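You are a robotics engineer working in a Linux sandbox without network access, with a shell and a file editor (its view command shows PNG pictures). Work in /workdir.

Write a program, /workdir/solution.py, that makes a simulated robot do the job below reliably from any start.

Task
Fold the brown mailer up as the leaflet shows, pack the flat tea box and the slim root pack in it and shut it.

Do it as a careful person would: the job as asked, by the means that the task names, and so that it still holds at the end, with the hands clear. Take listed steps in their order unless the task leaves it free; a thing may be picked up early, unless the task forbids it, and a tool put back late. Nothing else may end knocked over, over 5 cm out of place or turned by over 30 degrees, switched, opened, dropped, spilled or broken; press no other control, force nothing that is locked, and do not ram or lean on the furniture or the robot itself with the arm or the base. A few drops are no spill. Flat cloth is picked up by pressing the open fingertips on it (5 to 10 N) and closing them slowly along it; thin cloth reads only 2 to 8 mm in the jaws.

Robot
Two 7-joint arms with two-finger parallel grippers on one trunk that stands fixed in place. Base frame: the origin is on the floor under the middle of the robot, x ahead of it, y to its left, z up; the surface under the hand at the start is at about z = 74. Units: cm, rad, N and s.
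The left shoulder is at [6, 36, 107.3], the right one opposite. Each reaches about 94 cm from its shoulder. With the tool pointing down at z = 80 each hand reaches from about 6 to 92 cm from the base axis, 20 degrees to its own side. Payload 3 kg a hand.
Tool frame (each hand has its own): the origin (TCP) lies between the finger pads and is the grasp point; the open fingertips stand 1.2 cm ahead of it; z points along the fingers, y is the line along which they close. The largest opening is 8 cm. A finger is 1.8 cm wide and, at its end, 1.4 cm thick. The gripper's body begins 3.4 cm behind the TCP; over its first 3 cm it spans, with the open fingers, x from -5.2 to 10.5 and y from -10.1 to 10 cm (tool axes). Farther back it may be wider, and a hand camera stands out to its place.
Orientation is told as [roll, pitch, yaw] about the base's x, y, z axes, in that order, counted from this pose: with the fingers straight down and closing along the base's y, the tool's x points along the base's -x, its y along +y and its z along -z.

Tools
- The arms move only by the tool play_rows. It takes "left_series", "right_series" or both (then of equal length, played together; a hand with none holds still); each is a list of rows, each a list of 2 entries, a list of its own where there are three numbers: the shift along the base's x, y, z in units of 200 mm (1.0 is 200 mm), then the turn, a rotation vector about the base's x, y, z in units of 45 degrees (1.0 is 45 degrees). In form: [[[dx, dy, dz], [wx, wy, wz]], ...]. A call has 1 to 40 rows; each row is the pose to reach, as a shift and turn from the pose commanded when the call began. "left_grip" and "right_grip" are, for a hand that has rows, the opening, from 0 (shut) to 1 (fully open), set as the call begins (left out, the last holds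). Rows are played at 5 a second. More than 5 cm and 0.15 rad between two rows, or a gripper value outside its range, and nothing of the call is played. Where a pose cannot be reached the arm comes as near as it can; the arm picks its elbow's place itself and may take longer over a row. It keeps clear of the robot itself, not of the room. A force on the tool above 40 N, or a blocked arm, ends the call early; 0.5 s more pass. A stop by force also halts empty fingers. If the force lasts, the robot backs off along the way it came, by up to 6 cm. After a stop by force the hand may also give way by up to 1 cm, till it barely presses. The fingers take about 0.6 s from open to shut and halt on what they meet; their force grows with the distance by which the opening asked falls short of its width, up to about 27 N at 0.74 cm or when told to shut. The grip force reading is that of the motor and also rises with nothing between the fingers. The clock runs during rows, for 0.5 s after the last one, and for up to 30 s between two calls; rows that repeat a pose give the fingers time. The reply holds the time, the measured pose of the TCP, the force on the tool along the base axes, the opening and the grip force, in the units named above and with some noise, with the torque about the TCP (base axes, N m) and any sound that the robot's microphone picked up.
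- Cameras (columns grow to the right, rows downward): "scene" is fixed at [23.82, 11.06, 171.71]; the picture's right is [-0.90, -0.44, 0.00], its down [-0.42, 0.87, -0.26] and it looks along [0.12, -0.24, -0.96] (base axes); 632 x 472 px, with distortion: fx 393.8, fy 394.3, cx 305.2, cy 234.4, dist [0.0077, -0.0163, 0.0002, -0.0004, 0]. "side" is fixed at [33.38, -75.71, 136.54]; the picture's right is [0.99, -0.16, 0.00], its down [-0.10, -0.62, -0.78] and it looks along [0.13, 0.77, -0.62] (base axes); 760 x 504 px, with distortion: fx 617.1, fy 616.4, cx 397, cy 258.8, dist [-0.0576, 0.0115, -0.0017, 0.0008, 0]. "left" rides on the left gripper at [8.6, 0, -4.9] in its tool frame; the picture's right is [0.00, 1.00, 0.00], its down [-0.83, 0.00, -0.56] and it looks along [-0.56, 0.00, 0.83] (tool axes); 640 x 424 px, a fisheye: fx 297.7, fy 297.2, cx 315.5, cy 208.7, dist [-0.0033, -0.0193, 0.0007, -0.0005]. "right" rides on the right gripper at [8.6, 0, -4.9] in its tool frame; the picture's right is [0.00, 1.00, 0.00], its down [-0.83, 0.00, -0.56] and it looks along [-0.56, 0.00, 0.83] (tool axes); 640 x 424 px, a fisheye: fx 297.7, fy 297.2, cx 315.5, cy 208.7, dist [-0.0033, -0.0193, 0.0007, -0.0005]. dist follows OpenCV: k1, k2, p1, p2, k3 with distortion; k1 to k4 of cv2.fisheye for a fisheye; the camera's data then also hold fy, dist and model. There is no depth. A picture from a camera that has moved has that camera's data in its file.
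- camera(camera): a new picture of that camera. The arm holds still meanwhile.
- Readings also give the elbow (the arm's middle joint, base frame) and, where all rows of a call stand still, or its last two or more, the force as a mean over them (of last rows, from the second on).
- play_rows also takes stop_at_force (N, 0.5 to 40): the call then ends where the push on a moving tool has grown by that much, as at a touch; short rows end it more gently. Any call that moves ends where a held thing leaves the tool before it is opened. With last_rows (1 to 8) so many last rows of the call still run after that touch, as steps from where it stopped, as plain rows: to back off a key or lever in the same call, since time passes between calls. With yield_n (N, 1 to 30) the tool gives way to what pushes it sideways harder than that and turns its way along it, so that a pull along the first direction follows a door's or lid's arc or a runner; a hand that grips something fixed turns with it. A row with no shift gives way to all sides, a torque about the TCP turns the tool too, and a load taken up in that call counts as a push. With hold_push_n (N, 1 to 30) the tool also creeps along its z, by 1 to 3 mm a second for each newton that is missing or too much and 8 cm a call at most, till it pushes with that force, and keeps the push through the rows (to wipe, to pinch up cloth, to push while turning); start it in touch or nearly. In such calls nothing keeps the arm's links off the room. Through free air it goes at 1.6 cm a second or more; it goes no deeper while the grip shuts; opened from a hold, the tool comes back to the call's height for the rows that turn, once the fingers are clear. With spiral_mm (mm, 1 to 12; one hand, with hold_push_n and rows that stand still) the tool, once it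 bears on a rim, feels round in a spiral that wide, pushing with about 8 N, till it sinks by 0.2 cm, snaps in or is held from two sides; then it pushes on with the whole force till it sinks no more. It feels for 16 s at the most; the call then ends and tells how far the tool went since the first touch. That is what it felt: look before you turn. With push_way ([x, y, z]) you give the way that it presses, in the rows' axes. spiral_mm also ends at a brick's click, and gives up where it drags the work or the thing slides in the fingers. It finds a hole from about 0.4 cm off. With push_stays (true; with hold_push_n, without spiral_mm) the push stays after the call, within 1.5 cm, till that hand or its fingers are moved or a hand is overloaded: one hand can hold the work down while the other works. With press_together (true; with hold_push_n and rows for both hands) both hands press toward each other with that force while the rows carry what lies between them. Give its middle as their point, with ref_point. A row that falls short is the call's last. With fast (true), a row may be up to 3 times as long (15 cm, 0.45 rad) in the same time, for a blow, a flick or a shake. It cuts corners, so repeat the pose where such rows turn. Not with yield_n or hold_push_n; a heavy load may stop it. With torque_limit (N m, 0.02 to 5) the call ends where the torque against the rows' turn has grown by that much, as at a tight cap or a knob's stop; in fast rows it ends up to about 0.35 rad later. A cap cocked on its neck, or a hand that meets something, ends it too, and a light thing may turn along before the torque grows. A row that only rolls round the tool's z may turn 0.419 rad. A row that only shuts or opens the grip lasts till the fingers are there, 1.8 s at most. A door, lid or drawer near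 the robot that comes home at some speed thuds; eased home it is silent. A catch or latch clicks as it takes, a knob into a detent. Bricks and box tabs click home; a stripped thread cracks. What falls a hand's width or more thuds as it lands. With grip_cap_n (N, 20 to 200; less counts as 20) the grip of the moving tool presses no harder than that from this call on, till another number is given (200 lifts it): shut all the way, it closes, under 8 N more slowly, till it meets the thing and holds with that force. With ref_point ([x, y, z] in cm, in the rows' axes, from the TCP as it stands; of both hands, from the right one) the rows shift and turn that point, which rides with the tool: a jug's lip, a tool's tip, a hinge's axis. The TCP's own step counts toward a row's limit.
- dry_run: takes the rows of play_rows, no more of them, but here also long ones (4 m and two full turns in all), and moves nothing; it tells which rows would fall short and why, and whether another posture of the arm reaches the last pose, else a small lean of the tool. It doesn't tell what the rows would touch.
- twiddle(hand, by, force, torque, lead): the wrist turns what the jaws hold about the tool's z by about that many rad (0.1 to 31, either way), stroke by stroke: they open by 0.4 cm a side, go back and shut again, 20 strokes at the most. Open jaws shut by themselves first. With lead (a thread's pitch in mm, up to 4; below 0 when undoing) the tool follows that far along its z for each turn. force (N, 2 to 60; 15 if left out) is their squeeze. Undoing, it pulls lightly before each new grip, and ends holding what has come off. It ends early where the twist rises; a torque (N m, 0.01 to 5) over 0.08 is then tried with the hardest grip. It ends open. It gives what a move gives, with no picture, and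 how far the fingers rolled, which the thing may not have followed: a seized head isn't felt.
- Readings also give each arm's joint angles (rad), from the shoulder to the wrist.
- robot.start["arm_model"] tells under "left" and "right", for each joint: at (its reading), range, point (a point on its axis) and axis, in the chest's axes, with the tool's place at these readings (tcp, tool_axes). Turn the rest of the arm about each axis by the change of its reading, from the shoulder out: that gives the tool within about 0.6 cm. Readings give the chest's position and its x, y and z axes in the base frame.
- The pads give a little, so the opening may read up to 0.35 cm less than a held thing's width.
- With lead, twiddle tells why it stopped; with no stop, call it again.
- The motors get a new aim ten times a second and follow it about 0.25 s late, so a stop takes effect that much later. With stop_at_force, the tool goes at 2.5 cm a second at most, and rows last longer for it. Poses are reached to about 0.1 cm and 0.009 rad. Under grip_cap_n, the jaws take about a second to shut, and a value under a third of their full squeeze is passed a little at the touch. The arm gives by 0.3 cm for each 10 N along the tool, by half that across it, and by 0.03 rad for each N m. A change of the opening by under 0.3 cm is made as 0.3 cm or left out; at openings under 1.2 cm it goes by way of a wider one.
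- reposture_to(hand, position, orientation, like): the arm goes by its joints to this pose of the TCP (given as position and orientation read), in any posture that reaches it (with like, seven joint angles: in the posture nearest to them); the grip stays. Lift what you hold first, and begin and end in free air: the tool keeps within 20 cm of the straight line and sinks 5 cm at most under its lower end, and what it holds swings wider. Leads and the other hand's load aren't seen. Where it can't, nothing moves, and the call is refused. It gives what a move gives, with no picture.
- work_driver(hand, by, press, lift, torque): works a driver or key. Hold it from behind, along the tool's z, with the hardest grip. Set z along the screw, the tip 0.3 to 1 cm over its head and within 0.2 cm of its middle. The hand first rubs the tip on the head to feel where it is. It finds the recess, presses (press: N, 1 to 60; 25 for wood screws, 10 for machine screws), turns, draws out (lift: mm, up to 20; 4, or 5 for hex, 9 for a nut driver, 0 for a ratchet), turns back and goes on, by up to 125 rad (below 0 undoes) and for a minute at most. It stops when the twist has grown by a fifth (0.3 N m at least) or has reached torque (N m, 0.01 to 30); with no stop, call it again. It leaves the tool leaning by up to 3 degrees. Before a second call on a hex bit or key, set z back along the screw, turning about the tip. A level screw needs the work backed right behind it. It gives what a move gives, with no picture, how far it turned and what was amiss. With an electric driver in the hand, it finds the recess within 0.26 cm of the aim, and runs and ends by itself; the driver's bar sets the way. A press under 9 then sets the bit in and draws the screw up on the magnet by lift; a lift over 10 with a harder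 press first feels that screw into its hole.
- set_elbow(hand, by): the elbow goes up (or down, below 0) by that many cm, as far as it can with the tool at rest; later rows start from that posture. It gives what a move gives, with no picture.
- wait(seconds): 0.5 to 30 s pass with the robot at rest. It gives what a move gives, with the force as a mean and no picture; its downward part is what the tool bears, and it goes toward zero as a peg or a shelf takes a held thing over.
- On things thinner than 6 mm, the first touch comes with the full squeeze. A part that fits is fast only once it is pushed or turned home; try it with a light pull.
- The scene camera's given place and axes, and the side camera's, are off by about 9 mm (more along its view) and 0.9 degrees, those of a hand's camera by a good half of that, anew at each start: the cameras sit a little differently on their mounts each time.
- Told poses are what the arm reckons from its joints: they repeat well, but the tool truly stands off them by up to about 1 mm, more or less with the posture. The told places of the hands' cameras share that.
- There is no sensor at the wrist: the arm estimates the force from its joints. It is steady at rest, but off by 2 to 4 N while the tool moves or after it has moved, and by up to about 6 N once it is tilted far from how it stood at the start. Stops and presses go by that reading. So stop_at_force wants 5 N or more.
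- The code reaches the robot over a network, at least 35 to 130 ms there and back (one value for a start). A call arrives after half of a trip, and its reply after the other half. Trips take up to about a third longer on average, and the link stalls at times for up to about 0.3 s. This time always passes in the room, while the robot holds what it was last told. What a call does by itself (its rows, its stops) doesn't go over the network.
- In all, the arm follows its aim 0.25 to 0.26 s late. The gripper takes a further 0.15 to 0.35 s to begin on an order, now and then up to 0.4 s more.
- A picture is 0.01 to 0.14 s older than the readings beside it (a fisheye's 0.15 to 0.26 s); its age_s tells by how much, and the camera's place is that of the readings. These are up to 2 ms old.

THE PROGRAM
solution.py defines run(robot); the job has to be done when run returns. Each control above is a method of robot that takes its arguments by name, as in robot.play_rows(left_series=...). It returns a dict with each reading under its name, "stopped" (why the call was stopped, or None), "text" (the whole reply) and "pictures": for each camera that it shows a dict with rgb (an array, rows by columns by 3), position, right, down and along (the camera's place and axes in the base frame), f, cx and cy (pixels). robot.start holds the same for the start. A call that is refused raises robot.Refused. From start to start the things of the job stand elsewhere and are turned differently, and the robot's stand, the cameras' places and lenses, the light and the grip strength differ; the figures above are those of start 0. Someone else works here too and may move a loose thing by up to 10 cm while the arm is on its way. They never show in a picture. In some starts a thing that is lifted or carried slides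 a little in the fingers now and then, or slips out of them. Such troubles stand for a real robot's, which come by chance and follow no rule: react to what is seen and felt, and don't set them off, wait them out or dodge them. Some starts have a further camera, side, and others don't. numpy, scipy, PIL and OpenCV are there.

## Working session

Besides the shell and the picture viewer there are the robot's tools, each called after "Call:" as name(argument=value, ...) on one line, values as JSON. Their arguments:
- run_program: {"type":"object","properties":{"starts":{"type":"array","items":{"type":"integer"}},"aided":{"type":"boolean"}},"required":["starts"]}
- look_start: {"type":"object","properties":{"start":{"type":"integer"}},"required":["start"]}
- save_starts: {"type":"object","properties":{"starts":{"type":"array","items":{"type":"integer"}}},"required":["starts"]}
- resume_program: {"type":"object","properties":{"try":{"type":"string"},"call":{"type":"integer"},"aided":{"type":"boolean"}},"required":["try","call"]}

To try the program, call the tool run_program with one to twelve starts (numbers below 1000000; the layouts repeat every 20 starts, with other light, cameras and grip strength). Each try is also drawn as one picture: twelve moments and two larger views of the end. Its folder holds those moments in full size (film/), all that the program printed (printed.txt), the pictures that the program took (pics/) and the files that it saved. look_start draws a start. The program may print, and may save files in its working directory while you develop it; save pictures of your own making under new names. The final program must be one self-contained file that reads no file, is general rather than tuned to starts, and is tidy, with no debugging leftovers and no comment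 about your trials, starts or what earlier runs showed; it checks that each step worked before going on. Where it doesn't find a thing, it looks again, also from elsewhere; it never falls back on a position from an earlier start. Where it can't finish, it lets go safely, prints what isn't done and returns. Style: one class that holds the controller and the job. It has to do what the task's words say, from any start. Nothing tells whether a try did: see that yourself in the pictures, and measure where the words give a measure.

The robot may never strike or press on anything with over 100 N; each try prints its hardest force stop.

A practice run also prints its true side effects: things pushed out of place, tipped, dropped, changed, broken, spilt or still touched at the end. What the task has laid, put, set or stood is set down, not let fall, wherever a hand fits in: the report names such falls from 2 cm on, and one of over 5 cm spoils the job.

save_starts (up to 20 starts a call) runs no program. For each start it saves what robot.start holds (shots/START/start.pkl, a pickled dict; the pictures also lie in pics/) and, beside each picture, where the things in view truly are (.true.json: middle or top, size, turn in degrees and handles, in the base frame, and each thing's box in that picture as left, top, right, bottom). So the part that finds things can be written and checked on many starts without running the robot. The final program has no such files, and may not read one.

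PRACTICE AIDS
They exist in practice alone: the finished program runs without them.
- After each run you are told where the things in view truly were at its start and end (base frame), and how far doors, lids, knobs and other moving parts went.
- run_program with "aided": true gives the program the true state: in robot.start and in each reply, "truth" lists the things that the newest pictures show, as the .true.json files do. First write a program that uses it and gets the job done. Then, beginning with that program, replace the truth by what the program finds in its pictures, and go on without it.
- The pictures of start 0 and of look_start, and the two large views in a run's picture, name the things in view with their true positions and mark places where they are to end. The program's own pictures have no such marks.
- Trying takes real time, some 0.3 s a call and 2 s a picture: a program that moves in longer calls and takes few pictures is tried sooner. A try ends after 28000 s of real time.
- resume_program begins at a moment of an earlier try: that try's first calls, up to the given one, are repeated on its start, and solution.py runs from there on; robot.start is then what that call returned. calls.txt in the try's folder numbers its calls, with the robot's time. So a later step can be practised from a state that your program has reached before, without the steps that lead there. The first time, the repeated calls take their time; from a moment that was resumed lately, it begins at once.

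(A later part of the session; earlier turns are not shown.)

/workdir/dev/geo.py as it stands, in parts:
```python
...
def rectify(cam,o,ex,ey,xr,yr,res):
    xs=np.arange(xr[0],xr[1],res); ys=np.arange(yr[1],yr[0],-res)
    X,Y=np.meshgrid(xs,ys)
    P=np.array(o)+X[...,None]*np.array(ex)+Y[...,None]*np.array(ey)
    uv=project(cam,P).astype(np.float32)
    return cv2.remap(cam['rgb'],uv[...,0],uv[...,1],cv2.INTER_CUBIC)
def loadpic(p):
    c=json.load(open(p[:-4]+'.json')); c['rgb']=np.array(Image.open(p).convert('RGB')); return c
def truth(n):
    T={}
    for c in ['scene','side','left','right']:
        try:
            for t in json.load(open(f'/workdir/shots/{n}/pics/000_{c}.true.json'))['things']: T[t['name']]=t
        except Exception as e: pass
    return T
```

Call:
run_program(starts=[7], aided=true)

```text
start 7: the program ran to its end; ended at 13 s after 11 calls; force stops 0; side effects: none; picture: runs/002_start7/film.png
truly, at the start (base frame, cm): brown mailer middle [38.2, 4.0, 74.1], turned -115.0 degrees; flat tea box middle [38.8, -24.9, 74.8], turned -175.0 degrees; brown mailer inside top [38.6, 3.9, 74.3], turned -115.0 degrees; slim root pack middle [42.1, 33.3, 74.8], turned -136.0 degrees; brown mailer right lid wing middle [48.0, -10.2, 74.1], turned to 0.0 degrees (shut 90.0, open 0.0); brown mailer tuck flap middle [58.0, -5.2, 74.1], turned to -0.0 degrees (shut 90.0, open 0.0); brown mailer left inner wall middle [45.4, 19.4, 74.1], turned to -0.0 degrees (shut 90.0, open 0.0); brown mailer lid middle [51.7, -2.2, 74.1], turned to -0.0 degrees (shut 90.0, open 0.0); brown mailer right back ear middle [40.9, -7.7, 74.1], turned to 0.0 degrees (shut 90.0, open 0.0); brown mailer left wall top middle [44.1, 16.6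, 74.1], turned to -0.0 degrees (shut 90.0, open 0.0); brown mailer back wall middle [45.0, 0.9, 74.1], turned to -0.0 degrees (shut 90.0, open 0.0); brown mailer left outer wall middle [42.7, 13.7, 74.1], turned to -0.0 degrees (shut 90.0, open 0.0); muslin middle [50.9, -36.2, 75.8], its own corners [[60.2, -37.4, 74.5], [56.0, -30.7, 74.1], [42.9, -29.8, 74.1], [47.9, -46.0, 74.1]], 23% lying open; brown mailer left back ear middle [48.9, 9.5, 74.1], turned to 0.0 degrees (shut 90.0, open 0.0); leaflet middle [74.1, 3.6, 87.3], turned -96.0 degrees; brown mailer right outer wall middle [33.7, -5.7, 74.1], turned to -0.0 degrees (shut 90.0, open 0.0)
truly, at the end (base frame, cm): brown mailer middle [38.2, 4.0, 74.1], turned -115.0 degrees; flat tea box middle [38.8, -24.9, 74.8], turned -175.0 degrees; brown mailer inside top [38.6, 3.9, 74.3], turned -115.0 degrees; slim root pack middle [42.1, 33.3, 74.8], turned -136.0 degrees; brown mailer back wall middle [45.0, 0.9, 74.1], turned to -0.0 degrees (shut 90.0, open 0.0); brown mailer left back ear middle [48.9, 9.5, 74.1], turned to 0.0 degrees (shut 90.0, open 0.0); brown mailer left outer wall middle [42.7, 13.7, 74.1], turned to -0.0 degrees (shut 90.0, open 0.0); brown mailer front wall middle [31.5, 7.2, 74.1], turned to 0.0 degrees (shut 90.0, open 0.0); brown mailer lid middle [51.7, -2.2, 74.1], turned to -0.0 degrees (shut 90.0, open 0.0); brown mailer right back ear middle [40.9, -7.7, 74.1], turned to 0.0 degrees (shut 90.0, open 0.0); brown mailer left wall top middle [44.1, 16.6, 74.1], turned to -0.0 degrees (shut 90.0, open 0.0); brown mailer right outer wall middle [33.7, -5.7, 74.1], turned to -0.0 degrees (shut 90.0, open 0.0); brown mailer left front ear middle [35.6, 15.8, 74.1], turned to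 -0.0 degrees (shut 90.0, open 0.0); brown mailer left lid wing middle [55.3, 5.7, 74.1], turned to 0.0 degrees (shut 90.0, open 0.0); brown mailer right lid wing middle [48.0, -10.2, 74.1], turned to 0.0 degrees (shut 90.0, open 0.0); brown mailer right front ear middle [27.5, -1.5, 74.1], turned to -0.0 degrees (shut 90.0, open 0.0)
truly, parts that move: brown mailer right lid wing turns from 90 (shut) to 0 (open) degrees: 0 at the start, 0 to 0 on the way, 0 at the end; brown mailer tuck flap turns from 90 (shut) to 0 (open) degrees: -0 at the start, -0 to -0 on the way, -0 at the end; brown mailer left inner wall turns from 90 (shut) to 0 (open) degrees: -0 at the start, -0 to -0 on the way, -0 at the end; brown mailer lid turns from 90 (shut) to 0 (open) degrees: -0 at the start, -0 to -0 on the way, -0 at the end; brown mailer right back ear turns from 90 (shut) to 0 (open) degrees: 0 at the start, 0 to 0 on the way, 0 at the end; brown mailer left wall top turns from 90 (shut) to 0 (open) degrees: -0 at the start, -0 to -0 on the way, -0 at the end; brown mailer back wall turns from 90 (shut) to 0 (open) degrees: -0 at the start, -0 to -0 on the way, -0 at the end; brown mailer left outer wall turns from 90 (shut) to 0 (open) degrees: -0 at the start, -0 to -0 on the way, -0 at the end
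ow a turn about the tool's z of", 'chest position', 'chest axes', 'truth', 'pictures'] []
t: 10.6
left_position: [49.97, 35.01, 105.0]
left_orientation: [0.0, 0.0, 0.002]
left_contact_force: [-0.2, 0.9, 0.1]
left_ft_torque: [-0.14, -0.13, -0.06]
left_width: 7.99
left_grasp_force: 0.1
left_joint angles: [0.037, -0.298, -0.014, 2.452, -0.005, 0.99, 0.028]
left_elbow: [4.61, 36.21, 139.9]
right_position: [44.95, 3.99, 95.13]
right_orientation: [-0.007, 0.548, 0.002]
right_contact_force: [2.2, 0.4, -1.6]
right_ft_torque: [0.06, 0.07, -0.05]
right_width: 7.99
right_grasp_force: 0.2
right_joint angles: [0.379, 0.436, 0.349, 1.798, 0.208, 1.36, 0.637]
right_elbow: [23.91, -25.79, 132.69]
right joints allow a turn about the tool's z of: [1.571, -5.061]
chest position: [-0.01, -0.01, 107.29]
chest axes: [[1.0, 0.0, 0.0001], [0.0, 1.0, 0.0], [-0.0001, 0.0, 1.0]] ['stopped', 'text', 't', 'left_position', 'left_orientation', 'left_contact_force', 'left_ft_torque', 'left_width', 'left_grasp_force', 'left_joint angles', 'left_elbow', 'right_position', 'right_orientation', 'right_contact_force', 'right_ft_torque', 'right_width', 'right_grasp_force', 'right_joint angles', 'right_elbow', "right joints allow a turn about the tool's z of", 'chest position', 'chest axes', 'truth', 'pictures'] []
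t: 12.4
left_position: [49.98, 35.01, 105.0]
left_orientation: [0.0, 0.0, 0.002]
left_contact_force: [-0.6, 0.9, 0.5]
left_ft_torque: [-0.1, -0.12, -0.09]
left_width: 7.99
left_grasp_force: 0.0
left_joint angles: [0.037, -0.298, -0.014, 2.45, -0.005, 0.99, 0.028]
left_elbow: [4.61, 36.21, 139.9]
right_position: [42.05, 4.05, 84.94]
right_orientation: [0.003, 0.552, -0.002]
right_contact_force: [2.5, 1.1, 1.2]
right_ft_torque: [-0.02, 0.01, 0.19]
right_width: 7.99
right_grasp_force: 0.0
right_joint angles: [0.408, 0.545, 0.344, 1.932, 0.211, 1.115, 0.611]
right_elbow: [26.01, -24.29, 130.31]
right joints allow a turn about the tool's z of: [1.571, -5.061]
chest position: [0.0, -0.02, 107.29]
chest axes: [[1.0, 0.0, 0.0], [0.0, 1.0, 0.0001], [0.0, -0.0001, 1.0]] ['stopped', 'text', 't', 'left_position', 'left_orientation', 'left_contact_force', 'left_ft_torque', 'left_width', 'left_grasp_force', 'left_joint angles', 'left_elbow', 'right_position', 'right_orientation', 'right_contact_force', 'right_ft_torque', 'right_width', 'right_grasp_force', 'right_joint angles', 'right_elbow', "right joints allow a turn about the tool's z of", 'chest position', 'chest axes', 'truth', 'pictures'] []
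```

```bash
cd /workdir && ls -R runs/002_start7 | head -60; cat runs/002_start7/calls.txt | cut -c1-200; python3 -c "
from PIL import Image
import glob
fs=sorted(glob.glob('runs/002_start7/pics/*right.png'))
print(fs)
W=Image.new('RGB',(640*3,424*2))
for i,f in enumerate(fs[-6:]):
    W.paste(Image.open(f),((i%3)*640,(i//3)*424))
W.save('v/a.png')
"
```

```text
runs/002_start7:
calls.txt
film
film.png
pics
printed.txt
solution.py

runs/002_start7/film:
00_0s.png
01_0s.png
02_6s.png
03_6s.png
04_6s.png
05_6s.png
06_11s.png
07_11s.png
08_11s.png
09_11s.png
10_13s.png
11_13s.png

runs/002_start7/pics:
000_left.json
000_left.png
000_right.json
000_right.png
000_scene.json
000_scene.png
000_side.json
000_side.png
003_right.json
003_right.png
006_right.json
006_right.png
008_right.json
008_right.png
010_right.json
010_right.png
013_right.json
013_right.png
1 1.4 s play_rows
2 3.7 s play_rows
3 4.0 s camera
4 5.6 s play_rows
5 5.8 s camera
6 8.0 s play_rows
7 8.1 s camera
8 10.6 s play_rows
9 10.7 s camera
10 12.4 s play_rows
11 12.5 s camera
['runs/002_start7/pics/000_right.png', 'runs/002_start7/pics/003_right.png', 'runs/002_start7/pics/006_right.png', 'runs/002_start7/pics/008_right.png', 'runs/002_start7/pics/010_right.png', 'runs/002_start7/pics/013_right.png']
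```

View /workdir/v/a.png

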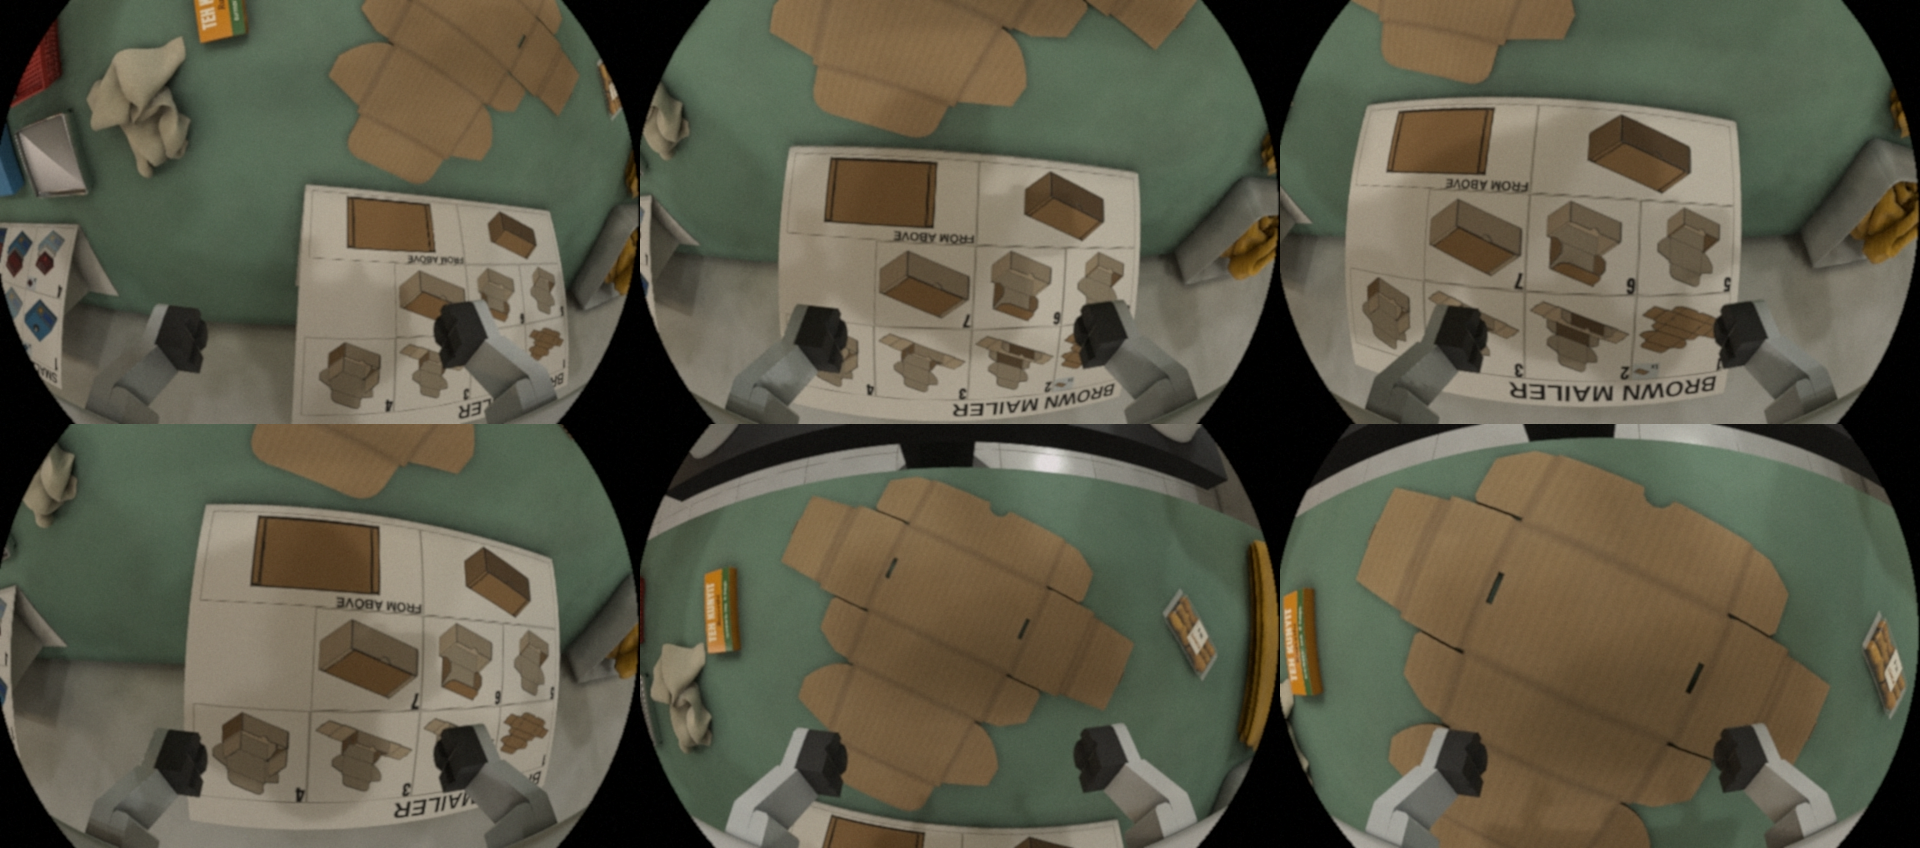

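View /workdir/runs/002_start7/film.png

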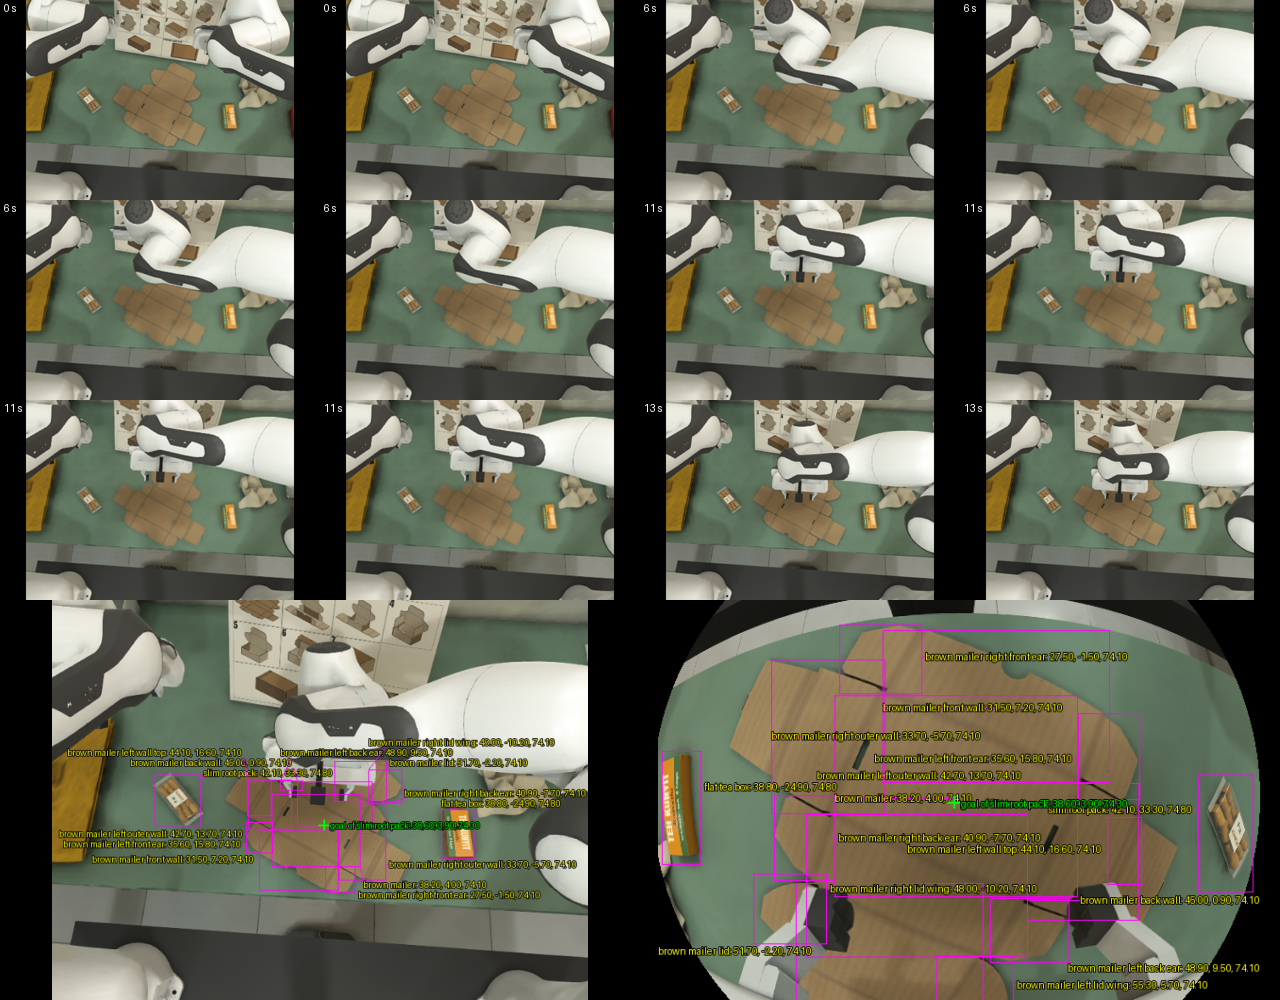

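```bash
cd /workdir && cat > solution.py <<'EOF'
import numpy as np, pickle
from scipy.spatial.transform import Rotation as R
def run(robot):
    s=robot.start
    def go(hand,p,rot):
        nonlocal s
        p0=np.array(s[hand+'_position']); r0=R.from_euler('xyz',s[hand+'_orientation'])
        d=np.array(p)-p0; w=(rot*r0.inv()).as_rotvec()
        n=int(max(np.linalg.norm(d)/3,np.linalg.norm(w)/0.12))+2
        rows=[[list(d*k/n/20),list(w*k/n/(np.pi/4))] for k in range(1,n+1)]
        s=robot.play_rows(**{hand+'_series':rows})
    go('left',[50,40,105],R.identity())
    rot=R.from_euler('xyz',[0,-0.5,-0.1])
    ex=np.array([np.cos(np.radians(-96)),np.sin(np.radians(-96)),0]); back=np.array([-ex[1],ex[0],0])
    up=back*0.45+np.array([0,0,0.89]); n=-back*0.89+np.array([0,0,0.45])
    o=np.array([74.1,3.6,74])-back*9.65
    T=np.diag([-1,1,-1.])
    off=rot.apply(T@np.array([8.6,0,-4.9]))
    for v,us in ((22,(15,5,-5,-15)),(13,(-15,-5,5))):
        for u in us:
            c=o+ex*u+up*(v+2)+n*14.5
            go('right',c-off,rot)
            robot.camera(camera='right')
    go('right',[45,4,95],R.from_euler('xyz',[0,0.55,-0.43]))
    for p in ([45,2,88],[52,-2,88],[37,-5,84],[44,14,84],[33,6,84]):
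        go('right',p,R.from_euler('xyz',[0,0.55,-0.43]))
        robot.camera(camera='right')
EOF
```

```text
(no output)
```

Call:
run_program(starts=[7], aided=true)

```text
start 7: the program ran to its end; ended at 28 s after 26 calls; force stops 0; side effects: none; picture: runs/003_start7/film.png
truly, at the start (base frame, cm): brown mailer middle [38.2, 4.0, 74.1], turned -115.0 degrees; flat tea box middle [38.8, -24.9, 74.8], turned -175.0 degrees; brown mailer inside top [38.6, 3.9, 74.3], turned -115.0 degrees; slim root pack middle [42.1, 33.3, 74.8], turned -136.0 degrees; brown mailer right lid wing middle [48.0, -10.2, 74.1], turned to 0.0 degrees (shut 90.0, open 0.0); brown mailer tuck flap middle [58.0, -5.2, 74.1], turned to -0.0 degrees (shut 90.0, open 0.0); brown mailer left inner wall middle [45.4, 19.4, 74.1], turned to -0.0 degrees (shut 90.0, open 0.0); brown mailer lid middle [51.7, -2.2, 74.1], turned to -0.0 degrees (shut 90.0, open 0.0); brown mailer right back ear middle [40.9, -7.7, 74.1], turned to 0.0 degrees (shut 90.0, open 0.0); brown mailer left wall top middle [44.1, 16.6, 74.1], turned to -0.0 degrees (shut 90.0, open 0.0); brown mailer back wall middle [45.0, 0.9, 74.1], turned to -0.0 degrees (shut 90.0, open 0.0); brown mailer left outer wall middle [42.7, 13.7, 74.1], turned to -0.0 degrees (shut 90.0, open 0.0); muslin middle [50.9, -36.2, 75.8], its own corners [[60.2, -37.4, 74.5], [56.0, -30.7, 74.1], [42.9, -29.8, 74.1], [47.9, -46.0, 74.1]], 23% lying open; brown mailer left back ear middle [48.9, 9.5, 74.1], turned to 0.0 degrees (shut 90.0, open 0.0); leaflet middle [74.1, 3.6, 87.3], turned -96.0 degrees; brown mailer right outer wall middle [33.7, -5.7, 74.1], turned to -0.0 degrees (shut 90.0, open 0.0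)
truly, at the end (base frame, cm): brown mailer middle [38.2, 4.0, 74.1], turned -115.0 degrees; flat tea box middle [38.8, -24.9, 74.8], turned -175.0 degrees; brown mailer inside top [38.6, 3.9, 74.3], turned -115.0 degrees; slim root pack middle [42.1, 33.3, 74.8], turned -136.0 degrees; brown mailer front wall middle [31.5, 7.2, 74.1], turned to 0.0 degrees (shut 90.0, open 0.0); brown mailer right front ear middle [27.5, -1.5, 74.1], turned to -0.0 degrees (shut 90.0, open 0.0); brown mailer left front ear middle [35.6, 15.8, 74.1], turned to -0.0 degrees (shut 90.0, open 0.0); brown mailer right outer wall middle [33.7, -5.7, 74.1], turned to -0.0 degrees (shut 90.0, open 0.0); brown mailer left outer wall middle [42.7, 13.7, 74.1], turned to -0.0 degrees (shut 90.0, open 0.0); brown mailer back wall middle [45.0, 0.9, 74.1], turned to -0.0 degrees (shut 90.0, open 0.0); brown mailer right wall top middle [32.3, -8.5, 74.1], turned to -0.0 degrees (shut 90.0, open 0.0); brown mailer left wall top middle [44.1, 16.6, 74.1], turned to -0.0 degrees (shut 90.0, open 0.0); brown mailer right back ear middle [40.9, -7.7, 74.1], turned to 0.0 degrees (shut 90.0, open 0.0); brown mailer left back ear middle [48.9, 9.5, 74.1], turned to 0.0 degrees (shut 90.0, open 0.0); brown mailer right inner wall middle [31.0, -11.3, 74.1], turned to -0.0 degrees (shut 90.0, open 0.0); brown mailer left inner wall middle [45.4, 19.4, 74.1], turned to -0.0 degrees (shut 90.0, open 0.0)
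truly, parts that move: brown mailer right lid wing turns from 90 (shut) to 0 (open) degrees: 0 at the start, 0 to 0 on the way, 0 at the end; brown mailer tuck flap turns from 90 (shut) to 0 (open) degrees: -0 at the start, -0 to -0 on the way, -0 at the end; brown mailer left inner wall turns from 90 (shut) to 0 (open) degrees: -0 at the start, -0 to -0 on the way, -0 at the end; brown mailer lid turns from 90 (shut) to 0 (open) degrees: -0 at the start, -0 to -0 on the way, -0 at the end; brown mailer right back ear turns from 90 (shut) to 0 (open) degrees: 0 at the start, 0 to 0 on the way, 0 at the end; brown mailer left wall top turns from 90 (shut) to 0 (open) degrees: -0 at the start, -0 to -0 on the way, -0 at the end; brown mailer back wall turns from 90 (shut) to 0 (open) degrees: -0 at the start, -0 to -0 on the way, -0 at the end; brown mailer left outer wall turns from 90 (shut) to 0 (open) degrees: -0 at the start, -0 to -0 on the way, -0 at the end
```

```bash
cd /workdir && python3 -c "
import sys; sys.path.insert(0,'dev')
from geo import *
import glob
fs=sorted(glob.glob('runs/003_start7/pics/*right.png'))[1:]
print(fs)
W=Image.new('RGB',(480*4,480*2))
for i,f in enumerate(fs[:7]):
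    im=Image.open(f).rotate(180).crop((200,110,460,370)).resize((480,480),Image.BICUBIC)
    j=[3,2,1,0,4,5,6][i]
    W.paste(im,((j%4)*480,(j//4)*480))
W.point(lambda v:min(255,v*1.5)).save('v/a.png')
c=loadpic(fs[7])
a=np.radians(-115); ex=np.array([np.cos(a),np.sin(a),0]); ey=np.array([-np.sin(a),np.cos(a),0])
im=rectify(c,[38.2,4.0,74.3],ex,ey,(-22,22),(-13,27),0.04)
im=np.ascontiguousarray(im)
for x in range(-20,22,5): cv2.line(im,(int((x+22)/0.04),0),(int((x+22)/0.04),999),(255,255,255),1); cv2.putText(im,str(x),(int((x+22)/0.04),15),0,0.5,(255,255,0))
for y in range(-10,27,5): cv2.line(im,(0,int((27-y)/0.04)),(1099,int((27-y)/0.04)),(255,255,255),1); cv2.putText(im,str(y),(0,int((27-y)/0.04)),0,0.5,(255,255,0))
Image.fromarray(im).save('v/b.png')
"
```

```text
['runs/003_start7/pics/003_right.png', 'runs/003_start7/pics/006_right.png', 'runs/003_start7/pics/008_right.png', 'runs/003_start7/pics/010_right.png', 'runs/003_start7/pics/013_right.png', 'runs/003_start7/pics/015_right.png', 'runs/003_start7/pics/017_right.png', 'runs/003_start7/pics/021_right.png', 'runs/003_start7/pics/023_right.png', 'runs/003_start7/pics/026_right.png', 'runs/003_start7/pics/028_right.png', 'runs/003_start7/pics/030_right.png']
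```

View /workdir/v/a.png

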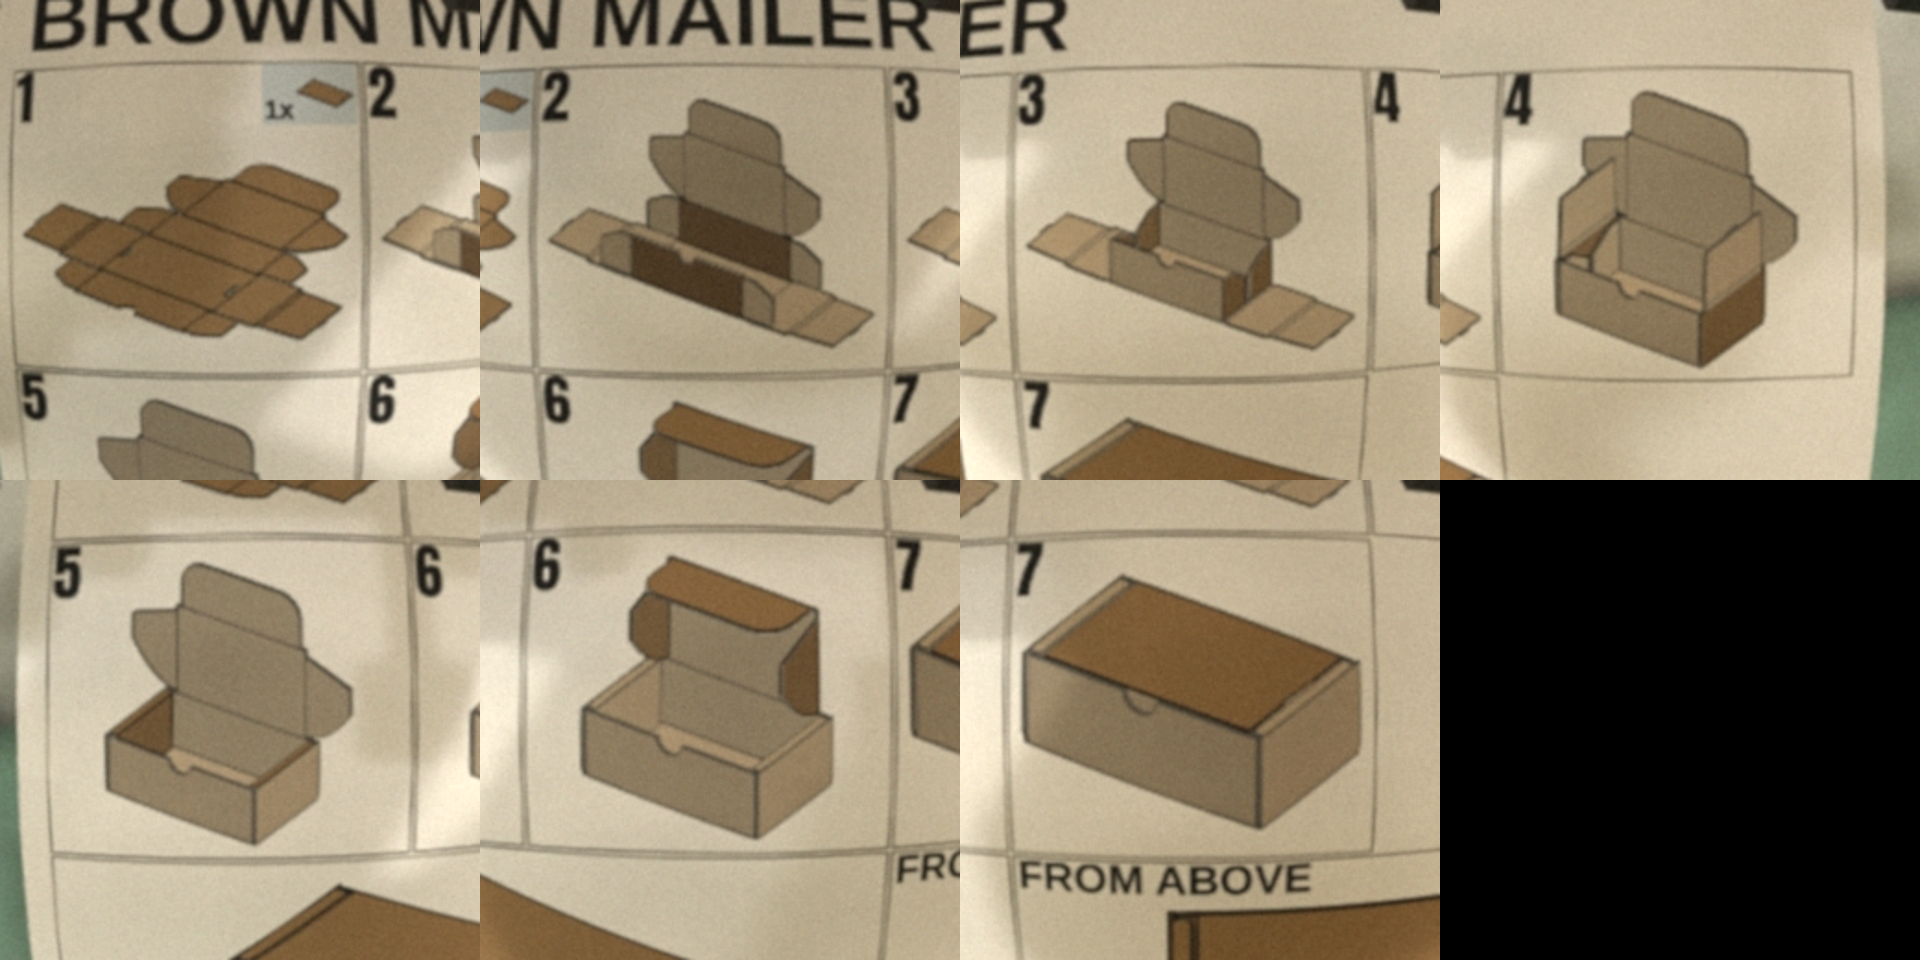

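View /workdir/v/b.png

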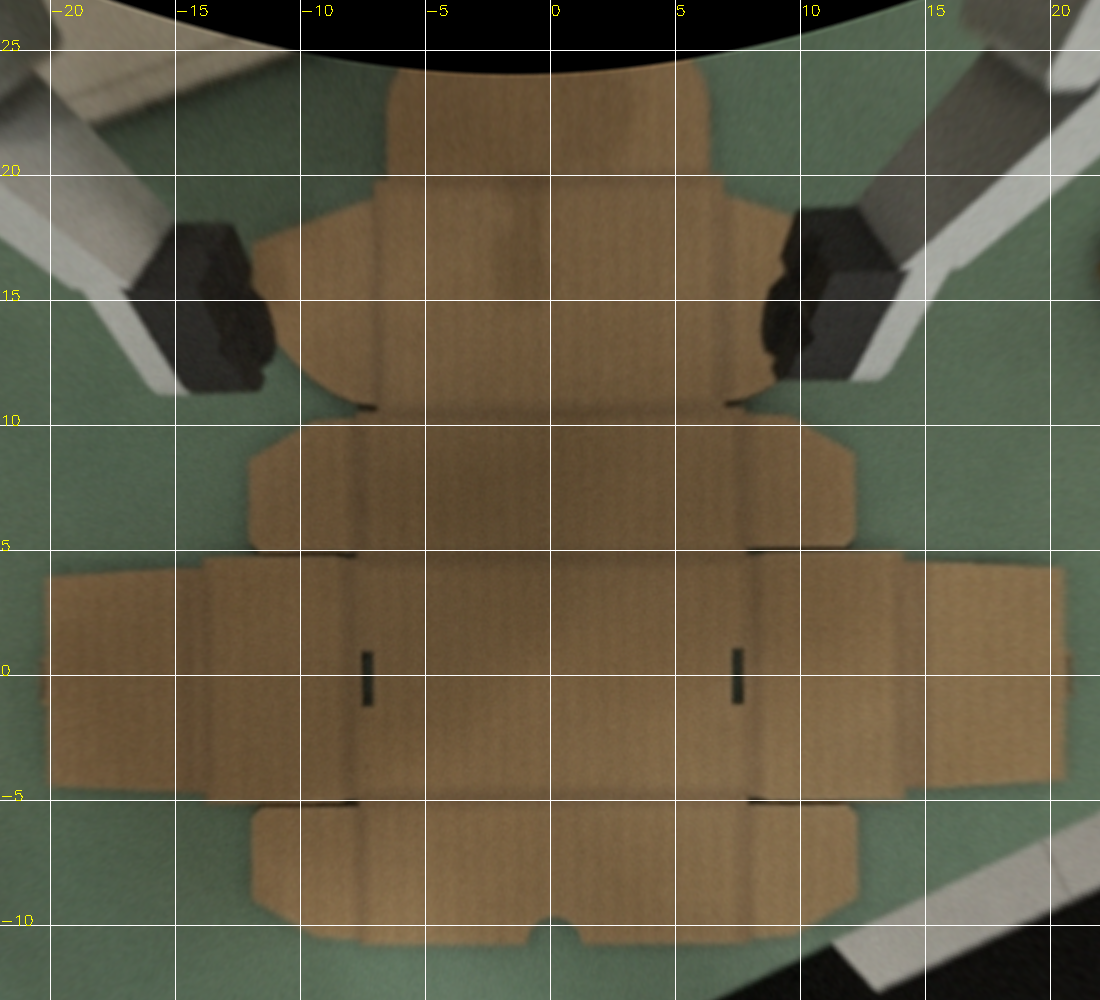

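```bash
cd /workdir && python3 -c "
import sys; sys.path.insert(0,'dev')
from geo import *
from collections import defaultdict
D=defaultdict(lambda:defaultdict(list))
for n in range(20):
    T=truth(n); m=T['brown mailer']; c=np.array(m['centre'])
    # refine yaw
    a=np.radians(m['yaw']); Rm=np.array([[np.cos(a),np.sin(a),0],[-np.sin(a),np.cos(a),0],[0,0,1]])
    for k,t in T.items():
        if 'mailer ' not in k: continue
        for f in ('centre','pivot','top'):
            if f in t: D[k][f].append(Rm@(np.array(t[f])-c))
        if 'handles' in t: D[k]['h'].append(Rm@(np.array(t['handles'][0])-c))
        if 'axis' in t: D[k]['axis'].append(Rm@np.array(t['axis']))
for k in sorted(D):
    print(k[13:].ljust(18),' '.join(f+str(np.round(np.mean(v,0),2))+str(len(v)) for f,v in D[k].items()))
"; head -c 3000 runs/002_start7/printed.txt | head -3 | cut -c1-600; grep -i "sound\|allow" runs/002_start7/printed.txt | cut -c1-100| head
```

```text
back wall          centre[-0.01  7.53  0.  ]12 pivot[-0.01  4.66  0.  ]12 axis[ 1. -0.  0.]12
front wall         centre[-0.02 -7.5   0.  ]4 pivot[-0.01 -4.66  0.  ]4 axis[-1.  0.  0.]4
inside             top[-0.01  0.4   0.2 ]20
left back ear      centre[-9.5   7.34  0.  ]16 pivot[-7.49  7.57  0.  ]16 h[-10.95   6.97   0.  ]16 axis[0. 1. 0.]16
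left front ear     centre[-9.46 -7.35  0.  ]7 pivot[-7.46 -7.6   0.  ]7 h[-10.92  -7.04   0.  ]7 axis[-0.  1.  0.]7
left inner wall    centre[-16.99  -0.02   0.  ]16 pivot[-1.421e+01 -1.000e-02  0.000e+00]16 h[-1.902e+01 -1.000e-02  0.000e+00]16 axis[-0.  1.  0.]16
left lid wing      centre[-8.76 14.82  0.  ]14 pivot[-6.71 14.67  0.  ]14 h[-10.71  15.69   0.  ]14 axis[0. 1. 0.]14
left outer wall    centre[-10.7   -0.02   0.  ]15 pivot[-7.84 -0.01  0.  ]15 axis[-0.  1.  0.]15
left wall top      centre[-1.389e+01 -1.000e-02  0.000e+00]16 pivot[-13.53  -0.     0.  ]16 axis[-0.  1.  0.]16
lid                centre[-0.02 14.85  0.  ]13 pivot[-0.   10.34  0.  ]13 axis[ 1. -0.  0.]13
right back ear     centre[9.48 7.36 0.  ]16 pivot[7.48 7.58 0.  ]16 h[10.94  6.97  0.  ]16 axis[ 0. -1.  0.]16
right front ear    centre[ 9.49 -7.37  0.  ]11 pivot[ 7.47 -7.61  0.  ]11 h[10.93 -7.    0.  ]11 axis[-0. -1.  0.]11
right inner wall   centre[ 1.699e+01 -1.000e-02  0.000e+00]13 pivot[14.22  0.02  0.  ]13 h[1.903e+01 1.000e-02 0.000e+00]13 axis[ 0. -1.  0.]13
right lid wing     centre[ 8.74 14.82  0.  ]18 pivot[ 6.69 14.67  0.  ]18 h[10.69 15.71  0.  ]18 axis[-0. -1.  0.]18
right outer wall   centre[10.71 -0.    0.  ]14 pivot[ 7.84 -0.01  0.  ]14 axis[ 0. -1.  0.]14
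right wall top     centre[1.39e+01 1.00e-02 0.00e+00]13 pivot[1.352e+01 1.000e-02 0.000e+00]13 axis[ 0. -1.  0.]13
tuck flap          centre[2.000e-02 2.179e+01 0.000e+00]13 pivot[ 0.02 19.31  0.  ]13 h[ 3.000e-02  2.352e+01 -1.000e-02]13 axis[ 1. -0.  0.]13
[{'name': 'brown mailer', 'centre': [38.2, 4.0, 74.1], 'size': [15.6, 9.3, 0.3], 'yaw': -115.0, 'tilt': 0, 'foot_top_z': [74.0, 74.3]}, {'name': 'flat tea box', 'centre': [38.8, -24.9, 74.8], 'size': [10.0, 5.0, 1.7], 'yaw': -175.0, 'tilt': 0, 'foot_top_z': [74.0, 75.7]}, {'name': 'brown mailer inside', 'top': [38.6, 3.9, 74.3], 'size': [11.2, 6.6], 'yaw': -115.0}, {'name': 'slim root pack', 'centre': [42.1, 33.3, 74.8], 'size': [12.0, 4.6, 1.7], 'yaw': -136.0, 'tilt': 0, 'foot_top_z': [74.0, 75.7]}, {'name': 'brown mailer right lid wing', 'centre': [48.0, -10.2, 74.1], 'handles': [[47.9, -12.
t: 1.4
left_position: [49.98, 35.0, 104.99]
left joints allow a turn about the tool's z of: [3.84, -2.094]
chest axes: [[1.0, 0.0001, -0.0002], [-0.0001, 1.0, 0.0001], [0.0002, -0.0001, 1.0]] ['stopped', 'te
right joints allow a turn about the tool's z of: [1.047, -4.887]
chest axes: [[1.0, 0.0, 0.0], [0.0, 1.0, 0.0001], [0.0, -0.0001, 1.0]] ['stopped', 'text', 't', 'lef
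right joints allow a turn about the tool's z of: [1.047, -5.061]
chest axes: [[1.0, 0.0, 0.0], [0.0, 1.0, 0.0001], [0.0, -0.0001, 1.0]] ['stopped', 'text', 't', 'lef
right joints allow a turn about the tool's z of: [1.222, -4.887]
chest axes: [[1.0, -0.0001, 0.0001], [0.0001, 1.0, 0.0001], [-0.0001, -0.0001, 1.0]] ['stopped', 'te
right joints allow a turn about the tool's z of: [1.571, -5.061]
chest axes: [[1.0, 0.0, 0.0001], [0.0, 1.0, 0.0], [-0.0001, 0.0, 1.0]] ['stopped', 'text', 't', 'lef
```

Call:
look_start(start=14)

```text
t: 0.0
left_position: [63.16, 22.77, 107.02]
left_orientation: [0.0, 0.0, -0.001]
left_contact_force: [0.0, 0.0, 0.0]
left_ft_torque: [0.0, 0.0, 0.0]
left_width: 8.0
left_grasp_force: 0.0
left_joint angles: [0.124, 0.117, 0.108, 1.923, -0.014, 1.103, 0.236]
left_elbow: [17.7, 33.71, 137.7]
right_position: [54.83, -26.14, 101.78]
right_orientation: [0.0, 0.0, -0.002]
right_contact_force: [0.0, 0.0, 0.0]
right_ft_torque: [0.0, 0.0, 0.0]
right_width: 8.0
right_grasp_force: 0.0
right_joint angles: [0.108, -0.082, 0.091, 2.313, 0.009, 0.913, 0.194]
right_elbow: [11.41, -34.71, 139.51]
chest position: [-0.02, -0.01, 107.32]
chest axes: [[1.0, -0.0005, 0.0], [0.0005, 1.0, 0.0], [0.0, 0.0, 1.0]]
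pictures: runs/004_start14/pics/000_scene.png, runs/004_start14/pics/000_right.png, runs/004_start14/pics/000_left.png, runs/004_start14/pics/000_side.png
```

View /workdir/runs/004_start14/pics/000_side.png

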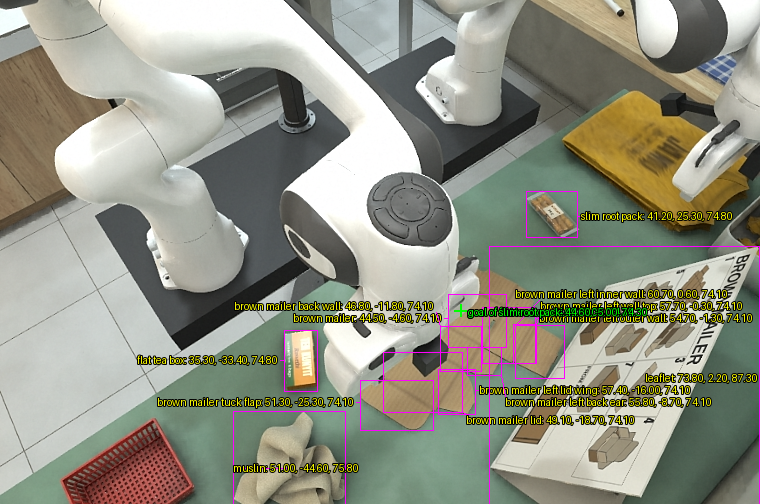

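```bash
cd /workdir && python3 -c "
import sys; sys.path.insert(0,'dev')
from geo import *
# top-down mosaics of the table in all starts
W=np.zeros((4*330,5*390,3),np.uint8)
for n in range(20):
    s=pickle.load(open(f'shots/{n}/start.pkl','rb'))
    im=rectify(s['pictures']['scene'],[0,0,74],[0,-1,0],[1,0,0],(-65,65),(0,110),1/3)
    im=np.ascontiguousarray(im[:330,:390]); cv2.putText(im,str(n),(5,20),0,0.7,(255,0,0),2)
    W[(n//5)*330:(n//5+1)*330,(n%5)*390:(n%5+1)*390]=im
Image.fromarray(W).save('v/a.png')
"
```

```text
(no output)
```

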